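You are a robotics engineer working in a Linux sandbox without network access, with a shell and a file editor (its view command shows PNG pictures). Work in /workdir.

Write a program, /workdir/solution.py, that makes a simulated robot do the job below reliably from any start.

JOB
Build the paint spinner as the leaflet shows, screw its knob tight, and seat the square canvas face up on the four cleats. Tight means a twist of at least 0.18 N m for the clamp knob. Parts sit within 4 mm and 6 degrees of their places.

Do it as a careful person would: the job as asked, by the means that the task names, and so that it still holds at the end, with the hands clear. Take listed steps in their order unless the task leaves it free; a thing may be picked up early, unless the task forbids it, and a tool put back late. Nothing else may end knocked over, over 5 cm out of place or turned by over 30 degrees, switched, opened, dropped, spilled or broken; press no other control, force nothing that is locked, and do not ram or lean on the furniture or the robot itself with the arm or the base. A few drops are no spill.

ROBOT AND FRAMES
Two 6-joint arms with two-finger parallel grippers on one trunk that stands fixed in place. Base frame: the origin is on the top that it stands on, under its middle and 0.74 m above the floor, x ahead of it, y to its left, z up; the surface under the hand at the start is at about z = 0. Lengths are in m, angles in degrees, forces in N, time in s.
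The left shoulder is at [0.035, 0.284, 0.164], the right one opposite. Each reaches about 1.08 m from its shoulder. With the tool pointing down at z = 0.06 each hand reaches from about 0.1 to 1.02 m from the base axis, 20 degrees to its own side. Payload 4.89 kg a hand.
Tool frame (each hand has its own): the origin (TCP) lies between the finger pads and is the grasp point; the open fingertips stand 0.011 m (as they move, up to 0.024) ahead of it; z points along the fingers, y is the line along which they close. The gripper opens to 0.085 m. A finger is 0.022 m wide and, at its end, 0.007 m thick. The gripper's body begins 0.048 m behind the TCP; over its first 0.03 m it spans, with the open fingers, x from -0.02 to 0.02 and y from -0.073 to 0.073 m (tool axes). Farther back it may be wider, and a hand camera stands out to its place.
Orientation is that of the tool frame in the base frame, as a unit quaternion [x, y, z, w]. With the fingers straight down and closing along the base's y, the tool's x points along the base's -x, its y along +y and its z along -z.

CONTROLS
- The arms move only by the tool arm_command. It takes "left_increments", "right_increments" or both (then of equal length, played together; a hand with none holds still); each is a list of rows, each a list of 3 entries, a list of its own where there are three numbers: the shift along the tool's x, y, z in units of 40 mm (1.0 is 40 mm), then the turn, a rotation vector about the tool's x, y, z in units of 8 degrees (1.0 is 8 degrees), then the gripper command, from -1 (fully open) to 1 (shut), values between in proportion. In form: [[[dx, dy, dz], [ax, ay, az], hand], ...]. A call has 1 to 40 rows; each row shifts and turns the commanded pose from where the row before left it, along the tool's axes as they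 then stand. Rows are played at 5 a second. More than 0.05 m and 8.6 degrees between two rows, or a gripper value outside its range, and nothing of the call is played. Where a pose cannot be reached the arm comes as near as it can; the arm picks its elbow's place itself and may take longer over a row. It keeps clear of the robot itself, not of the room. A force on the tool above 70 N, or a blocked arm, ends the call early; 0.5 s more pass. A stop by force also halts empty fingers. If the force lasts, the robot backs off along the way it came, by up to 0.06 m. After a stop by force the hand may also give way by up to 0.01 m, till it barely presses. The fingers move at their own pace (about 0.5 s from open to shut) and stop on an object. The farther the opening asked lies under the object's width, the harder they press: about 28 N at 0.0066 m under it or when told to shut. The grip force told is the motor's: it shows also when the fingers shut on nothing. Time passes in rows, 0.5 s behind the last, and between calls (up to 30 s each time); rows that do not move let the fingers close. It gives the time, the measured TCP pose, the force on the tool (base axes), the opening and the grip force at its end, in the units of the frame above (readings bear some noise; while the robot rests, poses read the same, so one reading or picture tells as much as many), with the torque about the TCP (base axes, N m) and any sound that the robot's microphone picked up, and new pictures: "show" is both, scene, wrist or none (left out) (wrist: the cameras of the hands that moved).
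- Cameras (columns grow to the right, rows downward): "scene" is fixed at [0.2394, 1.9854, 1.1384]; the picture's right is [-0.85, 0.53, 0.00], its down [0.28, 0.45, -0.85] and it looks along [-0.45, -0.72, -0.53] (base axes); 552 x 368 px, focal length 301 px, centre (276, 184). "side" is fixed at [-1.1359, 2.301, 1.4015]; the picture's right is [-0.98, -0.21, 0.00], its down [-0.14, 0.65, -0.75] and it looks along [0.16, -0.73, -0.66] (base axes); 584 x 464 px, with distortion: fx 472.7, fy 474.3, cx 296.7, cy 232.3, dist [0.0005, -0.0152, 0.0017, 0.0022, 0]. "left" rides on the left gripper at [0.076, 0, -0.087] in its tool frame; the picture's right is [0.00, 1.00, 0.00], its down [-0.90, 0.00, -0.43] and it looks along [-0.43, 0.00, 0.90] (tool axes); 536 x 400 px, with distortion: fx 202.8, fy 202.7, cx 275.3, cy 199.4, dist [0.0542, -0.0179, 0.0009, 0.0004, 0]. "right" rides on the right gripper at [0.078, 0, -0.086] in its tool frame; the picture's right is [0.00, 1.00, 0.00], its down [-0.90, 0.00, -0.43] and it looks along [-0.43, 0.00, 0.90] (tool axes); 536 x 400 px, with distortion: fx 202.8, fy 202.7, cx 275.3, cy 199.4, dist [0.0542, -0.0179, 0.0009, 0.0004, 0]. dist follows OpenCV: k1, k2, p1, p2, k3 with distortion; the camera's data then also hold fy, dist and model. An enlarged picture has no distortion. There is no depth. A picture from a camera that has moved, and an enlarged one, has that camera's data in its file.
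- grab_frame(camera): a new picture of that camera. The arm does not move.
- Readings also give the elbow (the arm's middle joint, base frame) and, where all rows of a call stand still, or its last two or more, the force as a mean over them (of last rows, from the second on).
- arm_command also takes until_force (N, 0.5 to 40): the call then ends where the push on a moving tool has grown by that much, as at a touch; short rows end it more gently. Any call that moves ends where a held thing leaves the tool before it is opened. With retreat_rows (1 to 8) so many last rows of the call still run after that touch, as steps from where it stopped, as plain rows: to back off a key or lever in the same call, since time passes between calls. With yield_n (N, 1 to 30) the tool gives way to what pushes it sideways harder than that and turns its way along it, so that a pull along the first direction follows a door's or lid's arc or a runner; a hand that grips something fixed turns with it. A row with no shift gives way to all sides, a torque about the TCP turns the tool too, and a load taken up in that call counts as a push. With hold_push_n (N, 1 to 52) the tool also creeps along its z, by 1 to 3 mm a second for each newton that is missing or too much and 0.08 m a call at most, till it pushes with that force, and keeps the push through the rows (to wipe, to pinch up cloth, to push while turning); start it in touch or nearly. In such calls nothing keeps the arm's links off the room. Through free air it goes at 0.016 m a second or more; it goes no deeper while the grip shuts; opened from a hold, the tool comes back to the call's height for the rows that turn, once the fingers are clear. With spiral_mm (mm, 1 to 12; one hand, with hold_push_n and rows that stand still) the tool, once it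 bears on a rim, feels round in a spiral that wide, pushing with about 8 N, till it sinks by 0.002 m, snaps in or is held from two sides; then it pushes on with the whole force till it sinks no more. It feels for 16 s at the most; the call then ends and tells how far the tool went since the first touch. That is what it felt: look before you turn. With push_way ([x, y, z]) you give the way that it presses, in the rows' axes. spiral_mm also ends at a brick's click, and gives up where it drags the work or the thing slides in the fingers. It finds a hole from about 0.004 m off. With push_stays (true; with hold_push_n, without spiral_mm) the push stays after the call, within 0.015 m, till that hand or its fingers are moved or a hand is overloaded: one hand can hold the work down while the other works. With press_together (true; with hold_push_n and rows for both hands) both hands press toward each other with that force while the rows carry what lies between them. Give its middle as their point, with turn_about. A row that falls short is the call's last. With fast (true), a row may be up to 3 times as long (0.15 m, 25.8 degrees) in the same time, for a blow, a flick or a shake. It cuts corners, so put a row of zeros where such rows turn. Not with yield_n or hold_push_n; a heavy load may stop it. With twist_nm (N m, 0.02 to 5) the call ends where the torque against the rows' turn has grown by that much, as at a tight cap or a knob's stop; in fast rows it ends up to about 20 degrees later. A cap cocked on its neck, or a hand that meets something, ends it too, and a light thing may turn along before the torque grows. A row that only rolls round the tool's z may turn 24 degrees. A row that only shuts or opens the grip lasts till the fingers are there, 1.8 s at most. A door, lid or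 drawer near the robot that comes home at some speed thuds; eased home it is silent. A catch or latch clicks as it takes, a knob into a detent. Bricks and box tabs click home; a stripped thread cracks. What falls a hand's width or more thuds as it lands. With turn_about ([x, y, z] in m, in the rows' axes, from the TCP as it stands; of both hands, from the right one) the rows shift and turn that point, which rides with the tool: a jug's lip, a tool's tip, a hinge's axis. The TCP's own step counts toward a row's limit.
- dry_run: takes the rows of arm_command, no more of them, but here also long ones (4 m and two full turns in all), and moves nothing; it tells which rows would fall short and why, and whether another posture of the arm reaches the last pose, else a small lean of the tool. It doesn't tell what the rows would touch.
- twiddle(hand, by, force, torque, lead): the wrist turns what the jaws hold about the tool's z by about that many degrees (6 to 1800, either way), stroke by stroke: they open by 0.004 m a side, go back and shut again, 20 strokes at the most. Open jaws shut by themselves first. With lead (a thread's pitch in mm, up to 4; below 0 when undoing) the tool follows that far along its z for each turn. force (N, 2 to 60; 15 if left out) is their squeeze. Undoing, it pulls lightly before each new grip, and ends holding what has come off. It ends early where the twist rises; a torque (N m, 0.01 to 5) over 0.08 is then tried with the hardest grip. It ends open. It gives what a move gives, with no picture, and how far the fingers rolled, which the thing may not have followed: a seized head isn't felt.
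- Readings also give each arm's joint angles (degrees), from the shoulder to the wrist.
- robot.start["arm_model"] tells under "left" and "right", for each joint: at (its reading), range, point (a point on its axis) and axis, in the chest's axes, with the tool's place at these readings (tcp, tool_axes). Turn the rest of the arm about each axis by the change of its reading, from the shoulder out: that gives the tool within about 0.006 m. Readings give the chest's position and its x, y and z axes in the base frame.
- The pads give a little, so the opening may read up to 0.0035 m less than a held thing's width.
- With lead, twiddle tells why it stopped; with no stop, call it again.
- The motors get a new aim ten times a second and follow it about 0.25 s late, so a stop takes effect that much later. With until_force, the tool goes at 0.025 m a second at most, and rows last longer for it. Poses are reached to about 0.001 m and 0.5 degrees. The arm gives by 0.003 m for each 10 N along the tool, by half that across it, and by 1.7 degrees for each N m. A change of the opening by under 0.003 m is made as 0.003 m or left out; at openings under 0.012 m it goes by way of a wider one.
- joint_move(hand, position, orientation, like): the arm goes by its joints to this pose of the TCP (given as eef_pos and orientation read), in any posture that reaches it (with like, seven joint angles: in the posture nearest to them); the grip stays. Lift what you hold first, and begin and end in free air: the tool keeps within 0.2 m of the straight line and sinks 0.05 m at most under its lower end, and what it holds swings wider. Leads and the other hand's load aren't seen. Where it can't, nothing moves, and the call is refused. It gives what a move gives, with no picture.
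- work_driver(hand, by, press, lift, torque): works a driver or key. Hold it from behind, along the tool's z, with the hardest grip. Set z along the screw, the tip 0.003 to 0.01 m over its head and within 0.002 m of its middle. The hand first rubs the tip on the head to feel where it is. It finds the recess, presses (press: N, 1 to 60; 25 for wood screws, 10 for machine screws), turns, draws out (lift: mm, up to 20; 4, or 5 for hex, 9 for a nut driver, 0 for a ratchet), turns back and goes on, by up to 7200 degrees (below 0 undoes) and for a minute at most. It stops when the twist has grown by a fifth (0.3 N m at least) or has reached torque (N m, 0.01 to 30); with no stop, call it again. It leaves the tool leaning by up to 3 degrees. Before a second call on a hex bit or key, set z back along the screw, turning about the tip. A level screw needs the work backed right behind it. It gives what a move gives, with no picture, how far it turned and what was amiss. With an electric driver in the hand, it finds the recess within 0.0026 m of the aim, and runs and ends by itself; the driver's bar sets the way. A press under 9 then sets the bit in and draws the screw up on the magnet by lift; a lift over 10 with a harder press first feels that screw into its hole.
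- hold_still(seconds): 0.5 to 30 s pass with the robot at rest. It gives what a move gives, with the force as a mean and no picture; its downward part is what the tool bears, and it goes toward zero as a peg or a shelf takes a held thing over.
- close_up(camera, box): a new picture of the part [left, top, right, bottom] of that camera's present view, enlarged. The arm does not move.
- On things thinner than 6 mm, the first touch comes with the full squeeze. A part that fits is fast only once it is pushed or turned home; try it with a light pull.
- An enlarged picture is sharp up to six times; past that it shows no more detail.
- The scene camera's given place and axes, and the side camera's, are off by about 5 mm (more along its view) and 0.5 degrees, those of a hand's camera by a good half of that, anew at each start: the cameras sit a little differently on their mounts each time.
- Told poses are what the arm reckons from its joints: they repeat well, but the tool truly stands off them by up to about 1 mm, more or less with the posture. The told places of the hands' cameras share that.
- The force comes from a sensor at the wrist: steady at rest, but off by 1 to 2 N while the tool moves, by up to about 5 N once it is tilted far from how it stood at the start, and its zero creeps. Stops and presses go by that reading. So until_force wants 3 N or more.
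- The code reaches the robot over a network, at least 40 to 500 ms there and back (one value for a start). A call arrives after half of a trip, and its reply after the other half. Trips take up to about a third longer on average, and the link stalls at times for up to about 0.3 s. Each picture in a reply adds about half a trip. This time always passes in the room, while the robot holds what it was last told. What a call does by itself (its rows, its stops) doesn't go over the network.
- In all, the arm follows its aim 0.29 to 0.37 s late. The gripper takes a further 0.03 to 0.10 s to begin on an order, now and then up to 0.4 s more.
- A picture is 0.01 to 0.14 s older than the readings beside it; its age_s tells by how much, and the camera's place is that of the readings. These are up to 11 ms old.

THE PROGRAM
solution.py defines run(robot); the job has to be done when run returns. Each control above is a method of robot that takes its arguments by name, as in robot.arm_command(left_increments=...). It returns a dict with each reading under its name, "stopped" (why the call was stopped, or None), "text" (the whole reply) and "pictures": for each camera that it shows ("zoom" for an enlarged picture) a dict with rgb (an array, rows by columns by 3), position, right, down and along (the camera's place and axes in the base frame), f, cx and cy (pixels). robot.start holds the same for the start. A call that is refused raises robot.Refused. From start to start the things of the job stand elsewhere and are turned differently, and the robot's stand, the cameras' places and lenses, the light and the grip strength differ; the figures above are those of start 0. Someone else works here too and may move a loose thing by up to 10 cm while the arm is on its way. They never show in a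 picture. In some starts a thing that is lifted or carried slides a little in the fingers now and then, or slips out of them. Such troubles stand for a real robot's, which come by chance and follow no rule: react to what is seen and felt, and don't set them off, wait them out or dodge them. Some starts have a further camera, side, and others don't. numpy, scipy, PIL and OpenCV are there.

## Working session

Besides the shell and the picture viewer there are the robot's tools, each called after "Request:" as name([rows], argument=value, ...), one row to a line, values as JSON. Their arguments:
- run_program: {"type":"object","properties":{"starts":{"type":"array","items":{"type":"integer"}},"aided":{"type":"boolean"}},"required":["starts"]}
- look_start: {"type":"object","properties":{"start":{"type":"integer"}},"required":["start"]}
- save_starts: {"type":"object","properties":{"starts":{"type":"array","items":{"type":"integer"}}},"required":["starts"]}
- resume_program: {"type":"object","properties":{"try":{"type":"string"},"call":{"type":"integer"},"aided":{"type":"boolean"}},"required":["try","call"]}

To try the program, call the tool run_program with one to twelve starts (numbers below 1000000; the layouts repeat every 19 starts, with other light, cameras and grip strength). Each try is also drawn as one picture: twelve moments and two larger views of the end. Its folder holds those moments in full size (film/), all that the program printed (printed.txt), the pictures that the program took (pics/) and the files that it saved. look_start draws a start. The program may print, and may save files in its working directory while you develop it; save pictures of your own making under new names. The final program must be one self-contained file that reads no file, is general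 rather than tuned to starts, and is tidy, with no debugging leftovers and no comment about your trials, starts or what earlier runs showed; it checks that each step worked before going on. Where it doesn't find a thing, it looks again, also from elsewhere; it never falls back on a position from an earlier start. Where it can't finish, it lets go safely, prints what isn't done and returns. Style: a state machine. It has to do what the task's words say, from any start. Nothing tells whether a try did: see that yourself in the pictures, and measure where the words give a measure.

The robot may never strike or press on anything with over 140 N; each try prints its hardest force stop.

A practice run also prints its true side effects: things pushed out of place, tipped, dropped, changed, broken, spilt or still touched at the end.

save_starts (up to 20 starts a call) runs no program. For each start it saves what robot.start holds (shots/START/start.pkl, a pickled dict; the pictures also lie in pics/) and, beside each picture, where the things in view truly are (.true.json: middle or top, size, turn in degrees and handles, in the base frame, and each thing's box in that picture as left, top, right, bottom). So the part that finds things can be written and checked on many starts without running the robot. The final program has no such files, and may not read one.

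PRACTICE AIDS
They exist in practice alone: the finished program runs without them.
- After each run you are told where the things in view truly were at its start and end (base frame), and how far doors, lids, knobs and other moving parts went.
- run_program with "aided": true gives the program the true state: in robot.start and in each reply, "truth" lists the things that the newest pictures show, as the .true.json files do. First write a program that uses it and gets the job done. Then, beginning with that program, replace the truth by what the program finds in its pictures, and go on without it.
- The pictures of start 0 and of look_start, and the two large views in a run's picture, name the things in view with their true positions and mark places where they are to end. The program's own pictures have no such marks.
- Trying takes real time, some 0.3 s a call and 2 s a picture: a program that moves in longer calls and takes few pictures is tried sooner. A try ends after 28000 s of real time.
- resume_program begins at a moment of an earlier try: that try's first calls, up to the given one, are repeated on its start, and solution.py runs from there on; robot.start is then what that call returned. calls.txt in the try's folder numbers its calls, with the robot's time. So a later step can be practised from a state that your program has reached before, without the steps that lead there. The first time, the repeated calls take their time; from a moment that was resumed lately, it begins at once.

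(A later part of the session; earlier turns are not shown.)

```bash
cd /workdir && for s in 112 113 114 115 116 117 118 119 120 121 122 123; do echo "$s: $(grep twiddle runs/091_start$s/calls.txt | tr '\n' ';') last: $(tail -1 runs/091_start$s/calls.txt)"; done; cat src/i_job.py
```

```text
112: 199 468.2 s twiddle;200 531.2 s twiddle;201 567.6 s twiddle; last: 389 927.9 s arm_command
113: 179 417.1 s twiddle;180 481.9 s twiddle;181 518.8 s twiddle; last: 411 992.1 s arm_command
114: 191 450.8 s twiddle;192 514.7 s twiddle;193 551.6 s twiddle; last: 390 978.4 s arm_command
115: 193 411.9 s twiddle;194 477.3 s twiddle;195 513.5 s twiddle; last: 382 893.3 s arm_command
116: 212 478.4 s twiddle;213 541.9 s twiddle;214 578.1 s twiddle; last: 424 1044.9 s arm_command
117: 182 412.6 s twiddle;183 473.7 s twiddle;184 509.0 s twiddle; last: 376 841.0 s arm_command
118: 217 496.8 s twiddle;218 559.5 s twiddle;219 595.5 s twiddle; last: 400 960.5 s arm_command
119: 187 487.7 s twiddle;188 551.1 s twiddle;189 585.9 s twiddle; last: 386 1033.1 s arm_command
120: 184 417.8 s twiddle;185 478.9 s twiddle;186 512.3 s twiddle; last: 409 953.0 s arm_command
121: 197 431.5 s twiddle;198 496.0 s twiddle;199 533.0 s twiddle; last: 387 901.4 s arm_command
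122: 184 483.8 s twiddle;185 546.9 s twiddle;186 582.0 s twiddle; last: 369 1009.3 s arm_command
123: 199 463.6 s twiddle;200 526.7 s twiddle;201 563.3 s twiddle; last: 394 916.3 s arm_command


# ------------------------------------------------------------------------------------------- the job

class Step:
    """One step of the leaflet, with its lengths given in millimetres."""

    def __init__(self, words, shape, height, entry=0.0, fall=0.0, yaw=0.0, out=0.0):
        self.words, self.shape = words, shape
        self.seat = upright((height * UP + out * heading(yaw)) * MM, yaw)   # in the spinner's frame
        self.entry = entry * MM     # how far above its seat the part first meets the spinner
        self.fall = fall * MM       # how far above its seat it is let go, where it must not be pressed


TIGHTENING = Step("screw the knob tight", KNOB, 82)
LEAFLET = [Step("slide the bearing onto the spindle", BEARING, 24, 32),
           Step("set the hub on the bearing", HUB, 34, 22),
           Step("lay the lower arm into the hub", LOWER_ARM, 66, 27.5),
           Step("lay the upper arm across it", UPPER_ARM, 66, 27.5, yaw=90),
           Step("put the washer on the stud", WASHER, 78, 15.5, fall=3.5),
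           Step("start the knob on the stud", KNOB, 90.3, 3.2),
           TIGHTENING,
           *[Step("put in a cleat", CLEAT, 67, 11, fall=2.5, yaw=yaw, out=ARM_HOLES[1]) for yaw in (0, 180, 90, 270)],
           Step("seat the canvas", CANVAS, 104.6, 10.5, yaw=45)]
KNOB_TORQUE = 0.3                   # N m, well over the 0.18 that count as tight
KNOB_TRAVEL = 10 * MM               # the fingers follow the knob down no farther than this
LIGHT_TOUCH, FIRM_PUSH = 1.3, 9     # N
ARM_GIVE = 0.3 * MM                 # for each newton along the tool
CROSS_LOAD = (1.0, 1.0, 0.4)        # N; more tips the cross, which may throw the cleats out as it rocks back
LEAST_BITE = 4.5 * MM               # the fingertips must reach so far below a part's top to hold it
SEAT_LEEWAY = 4 * MM                # a touch so near the reckoned height is taken for the seat
PIN_AIMS = ((0.5, 0), (1, 1), (1, -1))      # mm outward and along; a pin sticks most on its hole's inner rim
NUDGES = ((0, 0, 0), (0, 1, 0), (0, -1, 0), (1, 0, 0), (-1, 0, 0), (0, 0, 2), (0, 0, -2),    # mm, mm, degrees
          (1, 1, 0), (-1, 1, 0), (-1, -1, 0), (1, -1, 0))
MOST_TROUBLES = 12                  # at one step
MOST_FUMBLES = 3                    # in one grip, before the part is laid down and taken anew


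class State(enum.Enum):
    START = enum.auto()
    CALIBRATE = enum.auto()
    SURVEY = enum.auto()
    DECIDE = enum.auto()
    PLAN = enum.auto()
    APPROACH = enum.auto()
    GRASP = enum.auto()
    SET_ASIDE = enum.auto()
    CARRY = enum.auto()
    INSERT = enum.auto()
    CHECK = enum.auto()
    TIGHTEN = enum.auto()
    HOIST = enum.auto()
    AUDIT = enum.auto()
    RECOVER = enum.auto()
    FINISH = enum.auto()
    GIVE_UP = enum.auto()
    END = enum.auto()


class Job:
    """The state machine: each state is the method of its name, which gives the next state."""

    def __init__(self, robot):
        self.rig, self.scene = Rig(robot), Scene()
        self.pilot = Pilot(self.scene)
        self.lookout = Lookout(self.rig, self.scene, self.pilot)
        self.uncalibrated = list(self.rig.arms)
        self.views = []             # wide views that have not yet been searched for the parts
        self.done = set()           # the steps of the leaflet that have been seen to be done
        self.in_doubt = False       # whether the spinner may have changed since it was last seen
        self.troubles = collections.Counter()   # for each count of steps done
        self.fumbles = 0
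        self.shunned = []           # the grasps that have been tried at this step
        self.moved = set()          # the parts that have been laid down elsewhere, other than head down
        self.detour = False         # whether the part must first be laid down in a freer place
        self.step = self.part = self.origin = self.arm = self.grasp_plan = self.pick = self.put = None

    def run(self):
        state = State.START
        while state is not State.END:
            try:
                state = getattr(self, state.name.lower())()
            except Exception as trouble:    # whatever went wrong, the job must end with the hands empty and clear
                print(f"{state.name}: {trouble if isinstance(trouble, Trouble) else repr(trouble)}")
                state = State.RECOVER

    # What the states share

    @property
    def to_do(self):
        return [step for step in LEAFLET if step not in self.done]

    @property
    def shape(self):
        """The shape of the part that is due, or of the last one."""
        return (self.to_do + LEAFLET[-1:])[0].shape

    @property
    def open_steps(self):
        """The steps that this part can do; a cleat may take any free hole."""
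        return [step for step in self.to_do if step.shape is self.shape and step is not TIGHTENING]

    @property
    def candidates(self):
        return [part for part in self.scene.known(*self.scene.seats) if part.shape is self.shape]

    @property
    def setbacks(self):
        return self.troubles[len(self.done)]

    @property
    def holding(self):
        return any(arm.load for arm in self.rig.arms)

    @property
    def rise(self):
        return {CANVAS: 0.04, CLEAT: 0.032}.get(self.part.shape, 0.07)

    @property
    def watcher(self):
        """The hand whose camera guides the part; its own would see the canvas only edge on."""
        return self.arm.other if self.part.shape is CANVAS and not self.detour else self.arm

    def goals(self, steps):
        """The poses in which the part may be let go."""
        return [self.scene.spinner @ step.seat @ upright(step.fall * UP, yaw)
                for step in steps for yaw in range(0, 360, step.shape.symmetry or 15)]

    def spare_places(self, as_it_is):
        """Poses in which the part can be laid down, in its present attitude or in the one that suits it best."""
        part, axis = self.part, self.part.pose[:3, 2]
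        if part.shape is CANVAS:
            attitudes = [place[:3, :3] for place in quarter_turns(RACK) if is_face_down(part.pose)]
        elif part.shape is KNOB and is_face_down(part.pose) and not as_it_is:     # it is righted by way of its rim
            attitudes = [turn((0, 90, 0)) @ turn((0, 0, spin)) for spin in range(0, 360, 15)]
        else:
            rest = turn(80 * unit(np.cross(UP, axis + (1e-6, 0, 0)))) @ UP if part.shape is CLEAT else UP
            attitudes = [swing(axis, axis if as_it_is else rest) @ part.pose[:3, :3]]
        return [shifted(place, 0.002 * UP)
                for attitude in attitudes for place in self.scene.spare_places(part, attitude)]

    def canvas_routes(self):
        """The routes that bring the canvas over the spinner and the other hand to where it can watch."""
        for post in Planner(self.scene, self.part).watch_posts(self.put)[:4]:
            routes = self.pilot.routes_for_both(self.put.hover, post)
            if routes:
                return routes
        self.shunned.append((self.arm, self.put.there.tool))
        raise Trouble("there is no free way to the spinner for both hands")

    def let_go(self, opening):
        arm = self.arm
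        arm.load = None
        arm.jaws(opening)
        canvas = self.part.shape is CANVAS
        out = arm.aim @ pose(-SIDEWAYS_EXIT * canvas * UP)
        arm.glide(out, out, shifted(out, (0.04 if canvas else 0.07) * UP), step=0.015)

    def verify(self, arm, part, step):
        """Looks whether the part sits as the step asks, and if so counts the step as done."""
        if self.lookout.is_seated(arm, part, step.seat):
            self.scene.build_in(part, step.seat)
            self.done.add(step)
        return step in self.done

    def strike_off(self, part):
        """Counts the part as not built in."""
        seat = self.scene.seats.pop(part, None)
        self.done -= {step for step in LEAFLET if step.seat is seat}

    # The states

    def start(self):
        for arm in self.rig.arms:
            arm.glide(self.lookout.overhead(arm), step=0.04)
        return State.DECIDE

    def decide(self):
        if self.uncalibrated:
            return State.CALIBRATE
        if self.scene.lost:
            return State.SURVEY
        if self.holding and (self.detour or self.fumbles >= MOST_FUMBLES or self.part.shape is not self.shape):
            return State.SET_ASIDE
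        if self.scene.buried and not self.holding:
            return self.fetch(self.scene.canvas)
        if self.in_doubt:
            return State.AUDIT
        if self.holding:
            return State.CARRY
        if not self.to_do:
            return State.FINISH
        if self.to_do[0] is TIGHTENING:
            return State.TIGHTEN
        return self.fetch(self.candidates[0]) if self.candidates else State.SURVEY

    @staticmethod
    def fetch(part):
        """A canvas that lies face up is too wide for one hand."""
        return State.HOIST if part.shape is CANVAS and is_face_up(part.pose) else State.PLAN

    def calibrate(self):
        scene = self.scene
        self.views = self.lookout.sweep(LOOKOUTS + FURTHER_LOOKOUTS * bool(self.troubles))
        for arm in self.rig.arms:
            arm.camera.balance(self.views)
        scene.find_board(self.views)
        scene.find(self.views, [scene.foot, scene.canvas])
        if scene.foot.pose is None:
            raise Trouble("the foot was not found")
        self.pilot.choose_parks(self.rig.arms)
        while self.uncalibrated:
            self.lookout.calibrate(self.uncalibrated[0])
            self.uncalibrated.pop(0)
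        scene.find_board(self.views)
        return State.SURVEY

    def survey(self):
        scene, held = self.scene, [arm.load for arm in self.rig.arms]
        self.in_doubt |= scene.lost
        scene.astray |= {part.shape for part in scene.parts if part.pose is None and self.troubles}
        views, self.views = self.views or self.lookout.sweep(LOOKOUTS), []
        if self.setbacks > 2 or not scene.take_stock(views, held):
            self.in_doubt |= not scene.take_stock(views + self.lookout.sweep(FURTHER_LOOKOUTS), held)
        scene.lost = False
        if scene.canvas in self.candidates and not self.holding and abs(tilt_of(scene.canvas.pose) - 90) < 20:
            self.lookout.inspect_standing_canvas()
        if self.open_steps and not self.candidates or scene.canvas.pose is None:
            raise Trouble("not found: " + ", ".join(part.name for part in scene.parts if part.pose is None))
        return State.DECIDE

    def plan(self):
        scene = self.scene
        if self.shape is HUB:
            scene.place_spinner(upright(scene.spinner[:3, 3], scene.freest_yaw()))
        for way, dearest in (("direct", 6), ("direct", 11), ("aside", 20), ("direct", np.inf), ("pinch", np.inf)):
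            for self.part in sorted(self.candidates, key=lambda part: tilt_of(part.pose) > 45):
                if way == "aside" and self.part in self.moved:
                    continue
                self.detour = way != "direct"
                goals = self.spare_places(as_it_is=way == "pinch") if self.detour else self.goals(self.open_steps)
                choice = pinches(self.part) if way == "pinch" else grasps(self.part)
                plan = Planner(scene, self.part, self.shunned).transfer(choice, goals, self.rise, dearest)
                if plan:
                    self.grasp_plan, self.pick, self.put = plan
                    self.arm = self.pick.there.arm
                    self.shunned.append((self.arm, self.pick.there.tool))
                    return State.APPROACH
        self.part.pose = None
        raise Trouble(f"there is no way to take hold of the {self.part.name}")

    def approach(self):
        arm, pick = self.arm, self.pick
        if self.watcher is not arm:
            self.lookout.locate(self.lookout.overlook(Planner(self.scene, self.part).watch_posts(self.put)))
        arm.jaws(pick.opening)
        if not self.pilot.go(pick.hover, (pick.there, self.put.hover, self.put.there)):
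            self.pilot.travel(pick.hover, pick.there)
        if not self.lookout.inspect(arm, self.part):
            raise Trouble(f"the {self.part.name} is not where it was")
        leeway = np.clip(3 * self.setbacks, 4, 12) * MM, 7 + min(2 * self.setbacks, 6)    # more for a part that rolls
        if not is_near(pick.there.tool, self.part.pose @ self.grasp_plan.tool, *leeway):
            self.shunned.pop()
            raise Trouble(f"the {self.part.name} lies otherwise than it seemed to")
        if self.watcher is not arm:
            with arm.as_if_holding(self.part, inverse(self.grasp_plan.tool)):
                self.canvas_routes()
        return State.GRASP

    def grasp(self):
        arm, part, pick = self.arm, self.part, self.pick
        there = part.pose @ self.grasp_plan.tool
        bite = part.corners[:, 2].max() - fingers_at(there, self.grasp_plan.width).corners[:, 2].min()
        there = shifted(there, min(bite - LEAST_BITE, 0) * UP)
        hover = shifted(there, pick.hover.tool[:3, 3] - pick.there.tool[:3, 3])
        arm.settle(hover)
        if arm.move(there, step=0.004, until_force=5) and norm(arm.tool[:3, 3] - there[:3, 3]) > 0.002:
            arm.glide(hover, step=0.015)
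            raise Trouble(f"the fingers met something on their way to the {part.name}")
        arm.jaws(0.0)
        if abs(arm.width + 0.001 - self.grasp_plan.width) > self.grasp_plan.leeway:
            arm.jaws(pick.opening)
            arm.glide(hover, step=0.015)
            raise Trouble(f"the fingers did not close on the {part.name} as they should")
        arm.load, arm.grip, self.fumbles = part, inverse(arm.tool) @ part.pose, 0
        self.origin = part.pose
        if arm.move(Posture.of(arm).lifted(0.014), hover, step=0.005, until_force=12):
            arm.move(there, step=0.005, until_force=12)
            arm.load = None
            arm.jaws(pick.opening)
            arm.glide(hover, step=0.015)
            raise Trouble(f"the {part.name} is caught on something")
        return State.DECIDE

    def set_aside(self):
        arm, part, planner = self.arm, self.part, Planner(self.scene, self.part)
        choices = [self.spare_places(as_it_is) for as_it_is in (self.grasp_plan.leeway > 0.003, True)]
        for goals in filter(None, choices + [[shifted(self.origin, 0.002 * UP)]]):
            put = planner.put(arm, arm.grip, arm.width, goals, self.rise)
            if put and self.pilot.go(put.hover, [put.there]):
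                if part.shape is CANVAS and not self.feel_in(shifted(put.there.tool, 0.017 * UP)):
                    arm.glide(put.hover.tool, step=0.015)
                    break
                depth = arm.aim[2, 3] - put.there.tool[2, 3] + 0.006
                arm.move(shifted(arm.aim, -depth * UP), step=0.003, until_force=4)
                self.let_go(put.opening)
                part.pose = self.scene.resting(part.shape, part.pose[:3, :3], part.middle)
                if part.shape is CANVAS:
                    part.pose = edge_up(part.pose)
                elif tilt_of(part.pose) < 110:
                    self.moved.add(part)
                return State.RECOVER
        raise Trouble(f"there is no place to lay the {part.name} down")

    def carry(self):
        arm, planner = self.arm, Planner(self.scene, self.part, self.shunned)
        if self.watcher is arm:
            self.lookout.gauge(arm, arm)
        self.put = planner.put(arm, arm.grip, arm.width, self.goals(self.open_steps), self.rise)
        if not self.put:
            return State.SET_ASIDE
        if self.watcher is arm:
            self.pilot.travel(self.put.hover, self.put.there)
        else:
            self.pilot.follow(self.canvas_routes())
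        return State.INSERT

    def insert(self):
        scene, arm, part, before = self.scene, self.arm, self.part, self.scene.spinner
        self.lookout.locate(self.watcher)
        if scene.covered and is_near(before, scene.spinner, 0.003, 3):
            scene.place_spinner(before)     # what was measured with the whole cross in view is more exact
        self.lookout.gauge(arm, self.watcher)
        step = self.step = min(self.open_steps, key=lambda step: norm((scene.spinner @ step.seat - part.pose)[:2, 3]))
        goal = most_like(part.shape, self.goals([step])[0], part.pose)
        if angle_between(part.pose[:3, 2], UP) > 8:
            raise Trouble(f"the {part.name} does not lie right way up in the fingers")
        if part.shape is CLEAT:
            aside = (scene.spinner @ step.seat)[:3, :2] @ PIN_AIMS[self.fumbles % len(PIN_AIMS)] * MM
            goal = shifted(self.lookout.find_hole(arm, goal), aside)
        there = goal @ inverse(arm.grip)
        arm.settle(shifted(there, (step.entry - step.fall + 0.003) * UP))
        self.in_doubt = True
        if not {CLEAT: self.pin_in, CANVAS: self.lay_on}.get(part.shape, self.feel_in)(there):
            self.in_doubt = part.shape is CANVAS
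            arm.glide(shifted(arm.aim, step.entry * UP), step=0.002)
            arm.glide(shifted(there, self.rise * UP), step=0.015)
            raise Trouble(f"the {part.name} did not go onto its seat")
        self.let_go(self.put.opening)
        return State.CHECK

    def feel_in(self, home):
        """Lowers the held part till it bears, nudging it where it catches; tells whether the tool got home."""
        arm, goal = self.arm, home @ self.arm.grip
        frame, free = upright(goal[:3, 3], yaw_of(goal)), arm.force
        leeway = 0.005 if self.part.shape is WASHER else 0.0015      # the washer slides down the rest by itself
        beyond = 0.005 * (self.part.shape is KNOB)      # let go before it bears, the knob may topple off the stud
        for x, y, spin in NUDGES:
            there = frame @ upright((x * MM, y * MM, 0), spin) @ inverse(frame) @ home
            relief = ARM_GIVE * max((arm.force - free)[2] - FIRM_PUSH, 0)
            arm.move(shifted(there, UP * (arm.aim[2, 3] + relief - there[2, 3])))
            arm.aim = shifted(arm.aim, -relief * UP)    # that only eased the push, and the tool stayed
            arm.move(shifted(there, -beyond * UP), step=0.002, until_force=FIRM_PUSH, yield_n=1.5)
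            if arm.tool[2, 3] - there[2, 3] < leeway:
                return True
        return False

    @staticmethod
    def ease_down(arm, height):
        """Lowers the tool bit by bit to this height, or till it touches; gives the force in free air."""
        forces = [arm.feel(arm.aim)] * 3
        for _ in range(round((arm.tool[2, 3] - height) / MM)):
            forces.append(arm.feel(shifted(arm.aim, -MM * UP)))
            if (forces[-1] - np.mean(forces[-5:-2], axis=0))[2] > LIGHT_TOUCH:
                break
        return np.mean(forces[2:6], axis=0)

    def pin_in(self, there):
        """Lowers a cleat into its hole and takes its load off the cross; tells whether it went in."""
        arm = self.arm
        free = self.ease_down(arm, there[2, 3])
        if arm.tool[2, 3] - there[2, 3] > 0.002:
            return False
        for _ in range(2):
            load = arm.force - free
            relief = np.sign(load) * (np.r_[np.abs(load[:2]), load[2]] > CROSS_LOAD)
            if relief.any():
                arm.feel(shifted(arm.aim, MM * relief))
        return True

    def lay_on(self, there):
        """Lowers the canvas till the cleats bear it; tells whether that is on their shoulders."""
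        self.ease_down(self.arm, there[2, 3] - SEAT_LEEWAY)
        return self.arm.tool[2, 3] - there[2, 3] < SEAT_LEEWAY

    def check(self):
        if self.part.shape is not CANVAS:
            self.lookout.locate(self.watcher)
        if not self.verify(self.watcher, self.part, self.step):
            raise Trouble(f"the {self.part.name} does not sit in its place")
        self.shunned = []
        self.in_doubt = self.shape is CANVAS    # the cleats are counted over before and after it goes on
        return State.DECIDE

    def tighten(self):
        scene = self.scene
        for worker, helper in Planner(scene, None).stations()[:6]:
            for reach in (worker, helper):
                reach.there.arm.jaws(reach.opening)
            if self.pilot.follow(self.pilot.routes_for_both(worker.hover, helper.hover)):
                break
        else:
            raise Trouble("there is no room for both hands at the spinner")
        arm, before = worker.there.arm, scene.spinner
        self.lookout.locate(arm)
        change = scene.spinner @ inverse(before)
        self.in_doubt = True
        try:
            arm.other.settle(change @ helper.hover.tool)
            if arm.other.move(change @ helper.there.tool, step=0.004, until_force=4):
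                raise Trouble("the hand that is to hold the cross met something")
            arm.other.jaws(0.028)
            arm.settle(change @ worker.there.tool)
            tight = self.screw(arm)
        finally:
            for reach in (worker, helper):
                hand = reach.there.arm
                hand.jaws(reach.opening)
                hand.glide(shifted(hand.aim, reach.hover.tool[:3, 3] - reach.there.tool[:3, 3]), step=0.015)
        self.lookout.locate(arm)
        if not (tight and self.verify(arm, scene.knob, TIGHTENING)):
            raise Trouble("the knob is not screwed down tight")
        self.in_doubt = False
        return State.DECIDE

    def screw(self, arm):
        """Turns the knob down, stroke by stroke; tells whether the twist rose to the torque wanted."""
        lowest = arm.tool[2, 3] - KNOB_TRAVEL
        for _ in range(5):
            angle = float(np.clip(360 * (arm.tool[2, 3] - lowest) / (THREAD_PITCH * MM), 30, 1800))
            reply = self.rig.call("twiddle", hand=arm.name, by=angle, lead=THREAD_PITCH, torque=KNOB_TORQUE)
            arm.aim, arm.opening = arm.tool, arm.width
            if "torque asked for" in (reply["stopped"] or ""):
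                return True
        return False

    def hoist(self):
        """Carries a face-up canvas between both hands: off the spinner if it lies on it, else onto the cleats."""
        scene, canvas, planner = self.scene, self.scene.canvas, Planner(self.scene, self.scene.canvas)
        for arm in self.rig.arms:
            arm.jaws(0.0)
        goals = scene.spare_places(canvas, np.eye(3), 15) if scene.buried else self.goals(self.open_steps)
        for pair, waypoints in itertools.islice(planner.hoists(goals), 12):
            hovers = planner.pair_postures(pair, pair.aim @ CLASP_HOVER, CLASP_OPEN)
            if self.pilot.follow(self.pilot.routes_for_both(*hovers)):
                break
        else:
            canvas.pose = None
            raise Trouble("there is no room for both hands at the canvas")
        grip = inverse(pair.aim) @ canvas.pose
        if not (self.lookout.inspect_stray(canvas, self.rig.arms) and is_near(pair.aim @ grip, canvas.pose, 0.005, 4)):
            raise Trouble("the canvas lies otherwise than it seemed to")
        there, canvas.pose, self.in_doubt = canvas.pose @ inverse(grip), None, True
        pair.aim = pair.aim @ CLASP_HOVER
        try:
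            self.carry_between(pair, there, waypoints)
        finally:
            pair.spread_to(CLASP_OPEN)
            pair.glide(pair.aim @ CLASP_HOVER, step=0.015)
        return State.RECOVER

    def carry_between(self, pair, there, waypoints):
        """Comes down beside the canvas, clasps it, and carries it along the waypoints till it bears at the last."""
        pair.glide(there @ pose(-0.03 * UP), step=0.015)
        if pair.move(there, step=0.004, until_force=5):
            raise Trouble("the fingers met something beside the canvas")
        pair.spread_to(CLASP_SHUT)
        for waypoint in waypoints[:-1]:
            if pair.squeeze < 4:
                raise Trouble("the canvas is not held between the hands")
            pair.glide(waypoint, waypoint, waypoint)
        self.ease_down(pair, waypoints[-1][2, 3] - SEAT_LEEWAY)

    def audit(self):
        """Looks the spinner over, for the part that is due and for the cleats."""
        scene, shape = self.scene, CLEAT if self.shape is CANVAS else self.shape
        arm = self.lookout.overlook(Planner(scene, None).overlooks[self.setbacks::3])
        if shape is CLEAT:
            arm = self.count_over(arm, CANVAS)
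            if scene.canvas.pose is None:
                return State.SURVEY
        perhaps_there = [Thing(shape, scene.spinner @ step.seat) for step in self.to_do if step.shape is shape]
        self.lookout.locate(arm, *perhaps_there)
        if scene.covered:
            for cleat in self.lookout.missing_cleats():
                self.strike_off(cleat)
                cleat.pose = None
            if self.to_do:
                self.strike_off(scene.canvas)
        else:
            self.count_over(arm, shape)
        self.in_doubt = False
        return State.DECIDE

    def count_over(self, arm, shape):
        """Finds out anew which parts of this shape are built in, with a second look from elsewhere if one seems
        to be gone; gives the arm that looked last."""
        scene = self.scene
        steps = [step for step in LEAFLET if step.shape is shape and step is not TIGHTENING]
        seats = [(scene.spinner @ step.seat)[:3, 3] for step in steps]
        parts = [part for part in scene.parts if part.shape is shape and part is not arm.other.load
                 and (part.pose is None or cdist([part.pose[:3, 3]], seats).min() < 0.035)]
        done_before = set(self.done)
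        for part in parts:
            self.strike_off(part)
        self.share_out(arm, parts, steps)
        if done_before - self.done:
            eye = Posture.of(arm).eye
            posts = [post for post in Planner(scene, None).overlooks if norm(post.eye - eye) > 0.12]
            arm = self.lookout.overlook(posts + [Posture.of(arm)])
            self.share_out(arm, parts, steps)
        return arm

    def share_out(self, arm, parts, steps):
        """Looks at the seat of each of these steps that is not done, for one of the parts that are not built in."""
        loose = [part for part in parts if part not in self.scene.seats]
        for part in loose:
            part.pose = None
        for step in steps:
            unplaced = [part for part in loose if part.pose is None]
            if unplaced and step not in self.done:
                self.verify(arm, unplaced[0], step)

    def recover(self):
        self.troubles[len(self.done)] += 1
        self.fumbles += 1
        if self.setbacks > MOST_TROUBLES:
            return State.GIVE_UP
        if self.holding:
            self.rig.call("hold_still", seconds=1.0)
            if self.arm.width < 0.004:
                self.arm.load = self.part.pose = None
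                self.in_doubt = True
        if self.arm:
            self.pilot.make_way(self.arm.other, Posture.of(self.arm).spheres, 0.04)
        return State.DECIDE

    def finish(self):
        for arm in self.rig.arms:
            self.pilot.park(arm)
        print("The spinner is built, its knob is tight and the canvas is seated.")
        return State.END

    def give_up(self):
            if self.holding:
                self.set_aside()
            if self.holding:
                self.arm.move(shifted(self.arm.aim, -self.arm.aim[2, 3] * UP), step=0.005, until_force=4)
                self.let_go(self.arm.width + 0.01)
        for arm in self.rig.arms:
                self.pilot.park(arm)
        print("Not done:", "; ".join(step.words for step in self.to_do) or "the last check of the finished spinner")
        return State.END


def run(robot):
    Job(robot).run()
```

```bash
cd /workdir && cat build.sh && ls dev && cat dev/log.py 2>/dev/null | head -80; sed -n 230,390p runs/091_start114/calls.txt | awk '{printf "%s %s %s | ", $1,$2,$4} END {print ""}'
```

```text
#!/bin/sh
# ./build.sh [dev] [extra files]
cd /workdir
if [ "$1" = dev ]; then shift; cat src/*.py dev/rec.py dev/trace.py "$@" > solution.py; else cat src/*.py > solution.py; fi
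python3 -c "import ast;ast.parse(open('solution.py').read())" && wc -l solution.py
base0.py
canv.py
cl.py
clean.py
corr.pkl
data.py
ends.py
fake
feel1.py
feels.py
found.pkl
loads.py
probe.py
probe2.py
raw.py
rec.py
resume.py
show.py
sim.py
slides.py
t_arm.py
t_bias.py
t_bias2.py
t_board0.py
t_calib.py
t_cast.py
t_dims.py
t_dims2.py
t_dry.py
t_face.py
t_find.py
t_hoist.py
t_hoist2.py
t_inspect.py
t_lugs.py
t_parts.py
t_pinup.py
t_plan.py
t_rack.py
t_rim.py
t_seated.py
t_stray.py
t_stray2.py
t_tight.py
t_watch.py
t_wb.py
t_z.py
tr.py
trace.py
why.py
x_base.py
x_bush.py
x_can.py
x_can2.py
x_can3.py
x_cycle.py
x_drop.py
x_drop2.py
x_dry.py
x_dry2.py
x_go.py
x_hand.py
x_head.py
x_ins.py
x_knob.py
x_look.py
x_noise.py
x_odd.py
x_press.py
x_press2.py
x_press3.py
x_probe.py
x_probe2.py
x_rel.py
x_rel2.py
x_skip.py
x_survey.py
x_washer.py
x_wiggle.py
230 619.2 close_up | 231 622.0 arm_command | 232 627.3 arm_command | 233 635.0 arm_command | 234 635.2 close_up | 235 636.9 arm_command | 236 638.4 arm_command | 237 641.9 arm_command | 238 643.8 arm_command | 239 647.0 arm_command | 240 647.2 close_up | 241 652.1 arm_command | 242 652.3 close_up | 243 652.7 close_up | 244 653.1 close_up | 245 654.9 arm_command | 246 656.4 arm_command | 247 658.3 arm_command | 248 660.2 arm_command | 249 662.1 arm_command | 250 664.1 arm_command | 251 666.0 arm_command | 252 667.9 arm_command | 253 669.8 arm_command | 254 671.7 arm_command | 255 673.6 arm_command | 256 675.5 arm_command | 257 677.4 arm_command | 258 679.3 arm_command | 259 680.6 arm_command | 260 682.9 arm_command | 261 683.1 close_up | 262 683.6 close_up | 263 685.8 arm_command | 264 690.5 arm_command | 265 695.0 arm_command | 266 695.4 close_up | 267 697.1 arm_command | 268 698.6 arm_command | 269 702.1 arm_command | 270 704.1 arm_command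 | 271 707.2 arm_command | 272 707.4 close_up | 273 711.4 arm_command | 274 711.6 close_up | 275 712.1 close_up | 276 712.5 close_up | 277 714.3 arm_command | 278 716.2 arm_command | 279 718.1 arm_command | 280 720.0 arm_command | 281 721.9 arm_command | 282 723.8 arm_command | 283 725.7 arm_command | 284 727.6 arm_command | 285 729.5 arm_command | 286 731.4 arm_command | 287 733.3 arm_command | 288 735.2 arm_command | 289 737.1 arm_command | 290 738.4 arm_command | 291 740.7 arm_command | 292 740.9 close_up | 293 741.3 close_up | 294 743.5 arm_command | 295 748.8 arm_command | 296 757.4 arm_command | 297 757.7 close_up | 298 759.4 arm_command | 299 763.1 arm_command | 300 764.4 arm_command | 301 767.5 arm_command | 302 774.7 arm_command | 303 778.1 arm_command | 304 779.4 arm_command | 305 781.6 arm_command | 306 783.1 arm_command | 307 786.1 arm_command | 308 786.3 close_up | 309 788.1 arm_command | 310 791.6 arm_command | 311 793.5 arm_command | 312 796.7 arm_command | 313 796.9 close_up | 314 803.5 arm_command | 315 803.8 close_up | 316 804.2 close_up | 317 804.5 close_up | 318 806.4 arm_command | 319 808.3 arm_command | 320 810.2 arm_command | 321 812.1 arm_command | 322 814.0 arm_command | 323 815.9 arm_command | 324 817.8 arm_command | 325 819.7 arm_command | 326 821.5 arm_command | 327 823.5 arm_command | 328 825.4 arm_command | 329 827.2 arm_command | 330 829.1 arm_command | 331 830.4 arm_command | 332 832.7 arm_command | 333 832.9 close_up | 334 833.4 close_up | 335 836.2 arm_command | 336 836.4 close_up | 337 836.9 close_up | 338 837.3 close_up | 339 837.7 close_up | 340 838.2 close_up | 341 844.0 arm_command | 342 844.2 close_up | 343 845.5 arm_command | 344 850.0 arm_command | 345 850.2 close_up | 346 852.3 arm_command | 347 855.8 arm_command | 348 857.1 arm_command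 | 349 860.2 arm_command | 350 869.9 arm_command | 351 877.1 arm_command | 352 886.0 arm_command | 353 886.3 close_up | 354 886.8 close_up | 355 888.6 arm_command | 356 890.5 arm_command | 357 892.4 arm_command | 358 894.3 arm_command | 359 896.2 arm_command | 360 898.1 arm_command | 361 900.0 arm_command | 362 901.9 arm_command | 363 903.7 arm_command | 364 905.6 arm_command | 365 907.5 arm_command | 366 909.4 arm_command | 367 911.3 arm_command | 368 913.2 arm_command | 369 915.1 arm_command | 370 917.0 arm_command | 371 918.6 arm_command | 372 920.9 arm_command | 373 921.1 close_up | 374 930.8 arm_command | 375 933.9 arm_command | 376 939.2 arm_command | 377 939.4 close_up | 378 940.0 close_up | 379 946.7 arm_command | 380 946.9 close_up | 381 950.3 arm_command | 382 950.5 close_up | 383 954.8 arm_command | 384 961.2 arm_command | 385 961.5 close_up | 386 966.7 arm_command | 387 971.8 arm_command | 388 972.0 close_up | 389 973.2 arm_command | 390 978.4 arm_command | 
```

View /workdir/runs/091_start114/film.png

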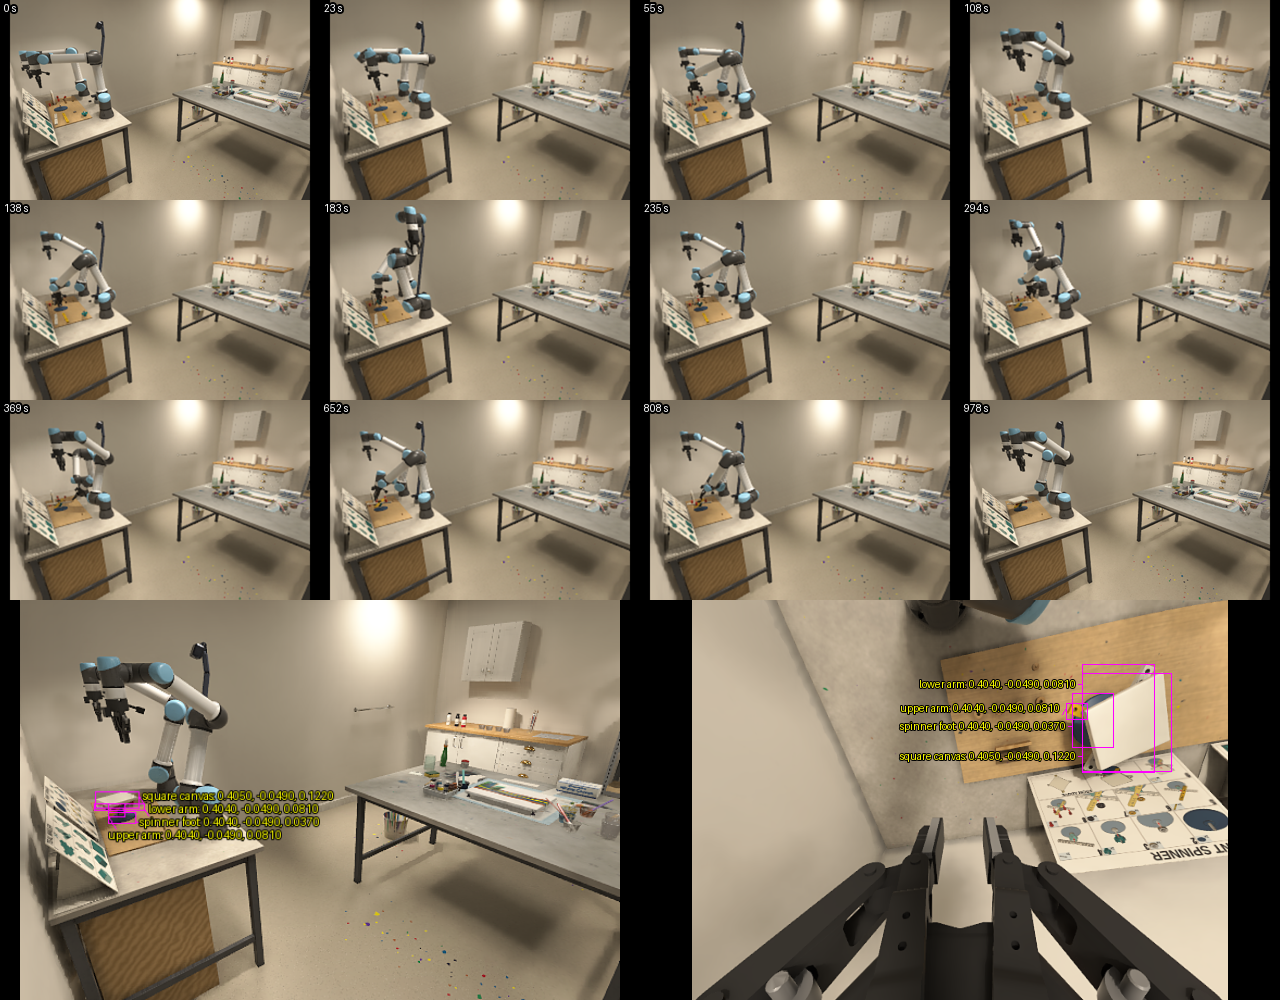

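```bash
cd /workdir && cat dev/rec.py dev/trace.py | head -120 && ./build.sh dev
```

```text
# ---- development only
import pickle, time, traceback
np.set_printoptions(precision=4,suppress=True,linewidth=200)
LOG=open('log.txt','w',buffering=1)
def log(*a): print(*a,file=LOG)
VIEWS=open('views.pkl','wb'); NV=[0]; TRUTH={}; TAG=['']; NC=[0]
_call=Rig.call
def call(self,control,**kw):
    r=_call(self,control,**kw); NC[0]+=1
    if r.get('truth') and r.get('pictures'): TRUTH['last']=r['truth']
    if control=='close_up':
        arm=self.left if kw['camera']=='left' else self.right
        p=dict(r['pictures']['zoom']); p['rgb']=cv2.imencode('.png',np.ascontiguousarray(p['rgb']))[1]
        pickle.dump(dict(i=NV[0],tag=TAG[0],pic=p,hand=arm.name,mount=arm.camera.mount,corr=arm.camera.correction,width=arm.width,truth=r.get('truth'),q=arm.joints,call=NC[0]),VIEWS); VIEWS.flush(); NV[0]+=1
    elif control!='dry_run':
        opt={k:v for k,v in kw.items() if 'increments' not in k and k not in('push_way','like','position','orientation')}
        extra=[x for x in r['text'].split('\n') if not x.startswith(('left_','right_','chest','time_s','head','left joints','right joints','stopped'))]
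        if opt or r['stopped'] or extra:
            h=kw.get('hand') or ('left' if 'left_increments' in kw else 'right')
            st=r['stopped']; st='TOUCH' if st and 'changed by as much' in st else st
            log(f'  #{NC[0]}',control[:7],h,opt,r[h+'_eef_pos'],'F',r[h+'_contact_force'],'w',r[h+'_width'],st or '',extra or '')
    return r
Rig.call=call
_rig=Rig.__init__
def rig_init(self,robot):
    pickle.dump(dict(robot.start),open('start.pkl','wb')); _rig(self,robot)
Rig.__init__=rig_init
NAMES={'foot':'spinner foot','bearing':'thrust bearing','hub':'spinner hub','washer':'brass washer','knob':'clamp knob','cleat':'canvas cleat','canvas':'square canvas'}
FITS=[]; EV=open('events.pkl','wb')
_fit=Fit.__init__
def fit_init(self,*a,**k): _fit(self,*a,**k); FITS.append(self.share)
Fit.__init__=fit_init
def vs(part):
    if part.pose is None: return part.name+' None'
    L=[t for t in TRUTH.get('last',[]) if t['name']==NAMES.get(part.name,part.name)]
    o='%s %s t%.0f y%.0f'%(part.name,(part.middle*1e3).round(1),tilt_of(part.pose),yaw_of(part.pose))
    if L:
        t=min(L,key=lambda t:norm(t['centre']-part.middle)); o+=' | err %s t%s y%s'%(((part.middle-t['centre'])*1e3).round(1),t['tilt'],t['yaw'])
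    return o
def snap(sc,arms): return dict(board=sc.board.pose,poses=[p.pose for p in sc.parts],seats={sc.parts.index(p):s for p,s in sc.seats.items()},spinner=sc.spinner,arms={a.name:dict(gains=a.camera.gains,corr=a.camera.correction,tool=a.tool,aim=a.aim,q=a.joints,width=a.width,load=a.load and sc.parts.index(a.load),grip=a.grip) for a in arms})
def wrap_look(name):
    f=getattr(Lookout,name); static=isinstance(Lookout.__dict__[name],staticmethod)
    def g(self,*a,**k):
        TAG[0]=name; del FITS[:]; sc=self.scene; r='EXC'; n0=NV[0]; before=snap(sc,self.arms)
        part=next((x for x in a if x in sc.parts),None)
        if name=='gauge': part=a[0].load; g0=a[0].grip
        if name in('locate','calibrate'): part=sc.hub if sc.hub in sc.seats else sc.foot
        try: r=f(*a,**k) if static else f(self,*a,**k); return r
        finally:
            x=''
            if name=='gauge': x='d %s r %s w %.1f'%(((apply(a[0].grip,part.shape.middle)-apply(g0,part.shape.middle))*1e3).round(1),turn_vector(a[0].grip[:3,:3]@g0[:3,:3].T).round(1),a[0].width*1e3)
            if part: log('   ',name,'v%d'%(NV[0]-1),'sh %.2f'%max(FITS+[0]),r if isinstance(r,(bool,np.bool_,str)) else '',vs(part),x)
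            pickle.dump(dict(kind=name,v0=n0,v1=NV[0],part=part and sc.parts.index(part),before=before,after=snap(sc,self.arms),share=max(FITS+[0]),result=r if isinstance(r,(bool,np.bool_,str)) else None),EV); EV.flush()
    setattr(Lookout,name,g)
for n in('sweep','calibrate','inspect','gauge','locate','is_seated'): wrap_look(n)
def wrap_state(name):
    f=getattr(Job,name)
    def g(self):
        log(name.upper(),self.to_do[0].shape.name if self.to_do else '','#%d'%NC[0],'t%.0f'%self.rig.readings['time_s'],'cpu%.0f'%time.process_time())
        pickle.dump(dict(kind=name.upper(),call=NC[0],done=[LEAFLET.index(s) for s in self.done],origin=self.origin,before=snap(self.scene,self.rig.arms)),EV); EV.flush()
        try: r=f(self)
        except Trouble as t: log('TROUBLE',name,t); raise
        except Exception: log(traceback.format_exc()); raise
        if name=='plan' and r is State.APPROACH: log('    plan',self.arm.name,'detour' if self.detour else '','cost %.1f+%.1f lean %d/%d w %d'%(self.pick.cost,self.put.cost,lean_of(self.pick.there.tool),lean_of(self.put.there.tool),self.grasp_plan.width*1e3),self.pick.there.q.round(),self.put.there.q.round())
        if name=='survey': log('    ',[(p.name,None if p.pose is None else ((p.middle*1e3).round().astype(int).tolist(),int(tilt_of(p.pose)))) for p in self.scene.parts if p not in self.scene.seats])
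        return r
    setattr(Job,name,g)
for s in State:
    if s not in(State.END,State.DECIDE): wrap_state(s.name.lower())
_mc=Lookout.missing_cleats
def missing_cleats(self):
    TAG[0]='under'; n=NV[0]; m=_mc(self); log('    under v%d-%d missing %d'%(n,NV[0]-1,len(m))); return m
Lookout.missing_cleats=missing_cleats
_feel=Arm.feel
def feel(self,goal):
    f=_feel(self,goal); log('      feel',(self.tool[:3,3]*1e3).round(1),f); return f
Arm.feel=feel
_fh=Lookout.find_hole
def find_hole(self,arm,goal):
    TAG[0]='hole'; del FITS[:]; g=_fh(self,arm,goal); log('    hole v%d'%(NV[0]-1),'sh %.2f'%max(FITS),(g[:3,3]*1e3).round(1),'moved',((g-goal)[:2,3]*1e3).round(1),'out',unit((goal-self.scene.spinner)[:2,3]).round(2)); return g
Lookout.find_hole=find_hole
_pp=Pair._play
def pplay(self,t,s,**k):
    r=_pp(self,t,s,**k); log('      pair feel' if len(t)==5 else '      pair',(self.tool[:3,3]*1e3).round(1),'sp %.1f real %.1f sq %.1f'%(self.spread*1e3,norm(np.subtract(*[a.tool[:3,3] for a in self.sides]))*1e3,self.squeeze),[a.force.tolist() for a in self.sides],[(t['centre'],t['tilt'],t['yaw']) for t in TRUTH.get('last',[]) if t['name']=='square canvas'] if 0 else ''); return r
Pair._play=pplay
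_ic=Lookout.inspect_stray
def ic(self,part,arms):
    TAG[0]='canvas'; del FITS[:]; r=_ic(self,part,arms); log('    inspect_canvas v%d'%(NV[0]-1),'sh %.2f'%FITS[-1],r,vs(part)); return r
Lookout.inspect_stray=ic
2751 solution.py
```

Request:
run_program(starts=[114])

```text
start 114: the program ran to its end; ended at 1768 s after 935 calls; force stops 0; side effects: sp cleat1 on the floor; sp cleat2 on the floor; picture: runs/092_start114/film.png
truly, at the start (base frame, m): spinner foot middle [0.404, -0.049, 0.037], turned 136.0 degrees; thrust bearing middle [0.301, 0.145, 0.014], turned 17.0 degrees; spinner hub middle [0.239, 0.3, 0.039], turned 38.0 degrees; lower arm middle [0.484, 0.207, 0.015], turned -96.0 degrees; upper arm middle [0.405, 0.23, 0.015], turned -90.0 degrees; canvas cleat middle [0.491, -0.198, 0.033], turned 113.0 degrees; canvas cleat middle [0.381, -0.429, 0.033], turned 124.0 degrees; canvas cleat middle [0.387, -0.306, 0.033], turned -112.0 degrees; square canvas middle [0.44, -0.285, 0.085], turned -90.0 degrees; spinner leaflet middle [0.63, -0.035, 0.133], turned -90.0 degrees; mailer leaflet middle [0.624, 0.485, 0.133], turned -90.0 degrees; spinner board middle [0.355, -0.035, 0.017], turned -90.0 degrees
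truly, at the end (base frame, m): spinner foot middle [0.404, -0.049, 0.037], turned 136.0 degrees; thrust bearing middle [0.301, 0.146, 0.014], turned 32.0 degrees; spinner hub middle [0.404, -0.049, 0.07], turned 53.0 degrees; lower arm middle [0.404, -0.049, 0.078], turned -36.0 degrees; upper arm middle [0.404, -0.049, 0.078], turned -126.0 degrees; canvas cleat middle [0.522, -0.156, 0.02], turned -153.0 degrees; canvas cleat middle [0.53, -0.082, 0.022], turned 103.0 degrees; square canvas middle [0.44, -0.286, 0.085], turned -90.0 degrees; clamp knob middle [0.404, -0.049, 0.096], turned -51.0 degrees
GRASP: the bearing slipped out of the fingers
APPROACH: the upper arm is not where it was
CHECK: the cleat does not sit in its place
CHECK: the cleat does not sit in its place
SURVEY: not found: cleat, cleat, cleat, cleat
SURVEY: not found: cleat, cleat, cleat, cleat
SURVEY: not found: cleat, cleat, cleat, cleat
SURVEY: not found: cleat, cleat, cleat, cleat
SURVEY: not found: cleat, cleat, cleat, cleat
SURVEY: not found: cleat, cleat, cleat, cleat
SURVEY: not found: cleat, cleat, cleat, cleat
SURVEY: not found: cleat, cleat, cleat, cleat
SURVEY: not found: cleat, cleat, cleat, cleat
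SURVEY: not found: cleat, cleat, cleat, cleat
SURVEY: not found: cleat, cleat, cleat, cleat
SURVEY: not found: cleat, cleat, cleat, cleat
Not done: put in a cleat; put in a cleat; put in a cleat; put in a cleat; seat the canvas
```

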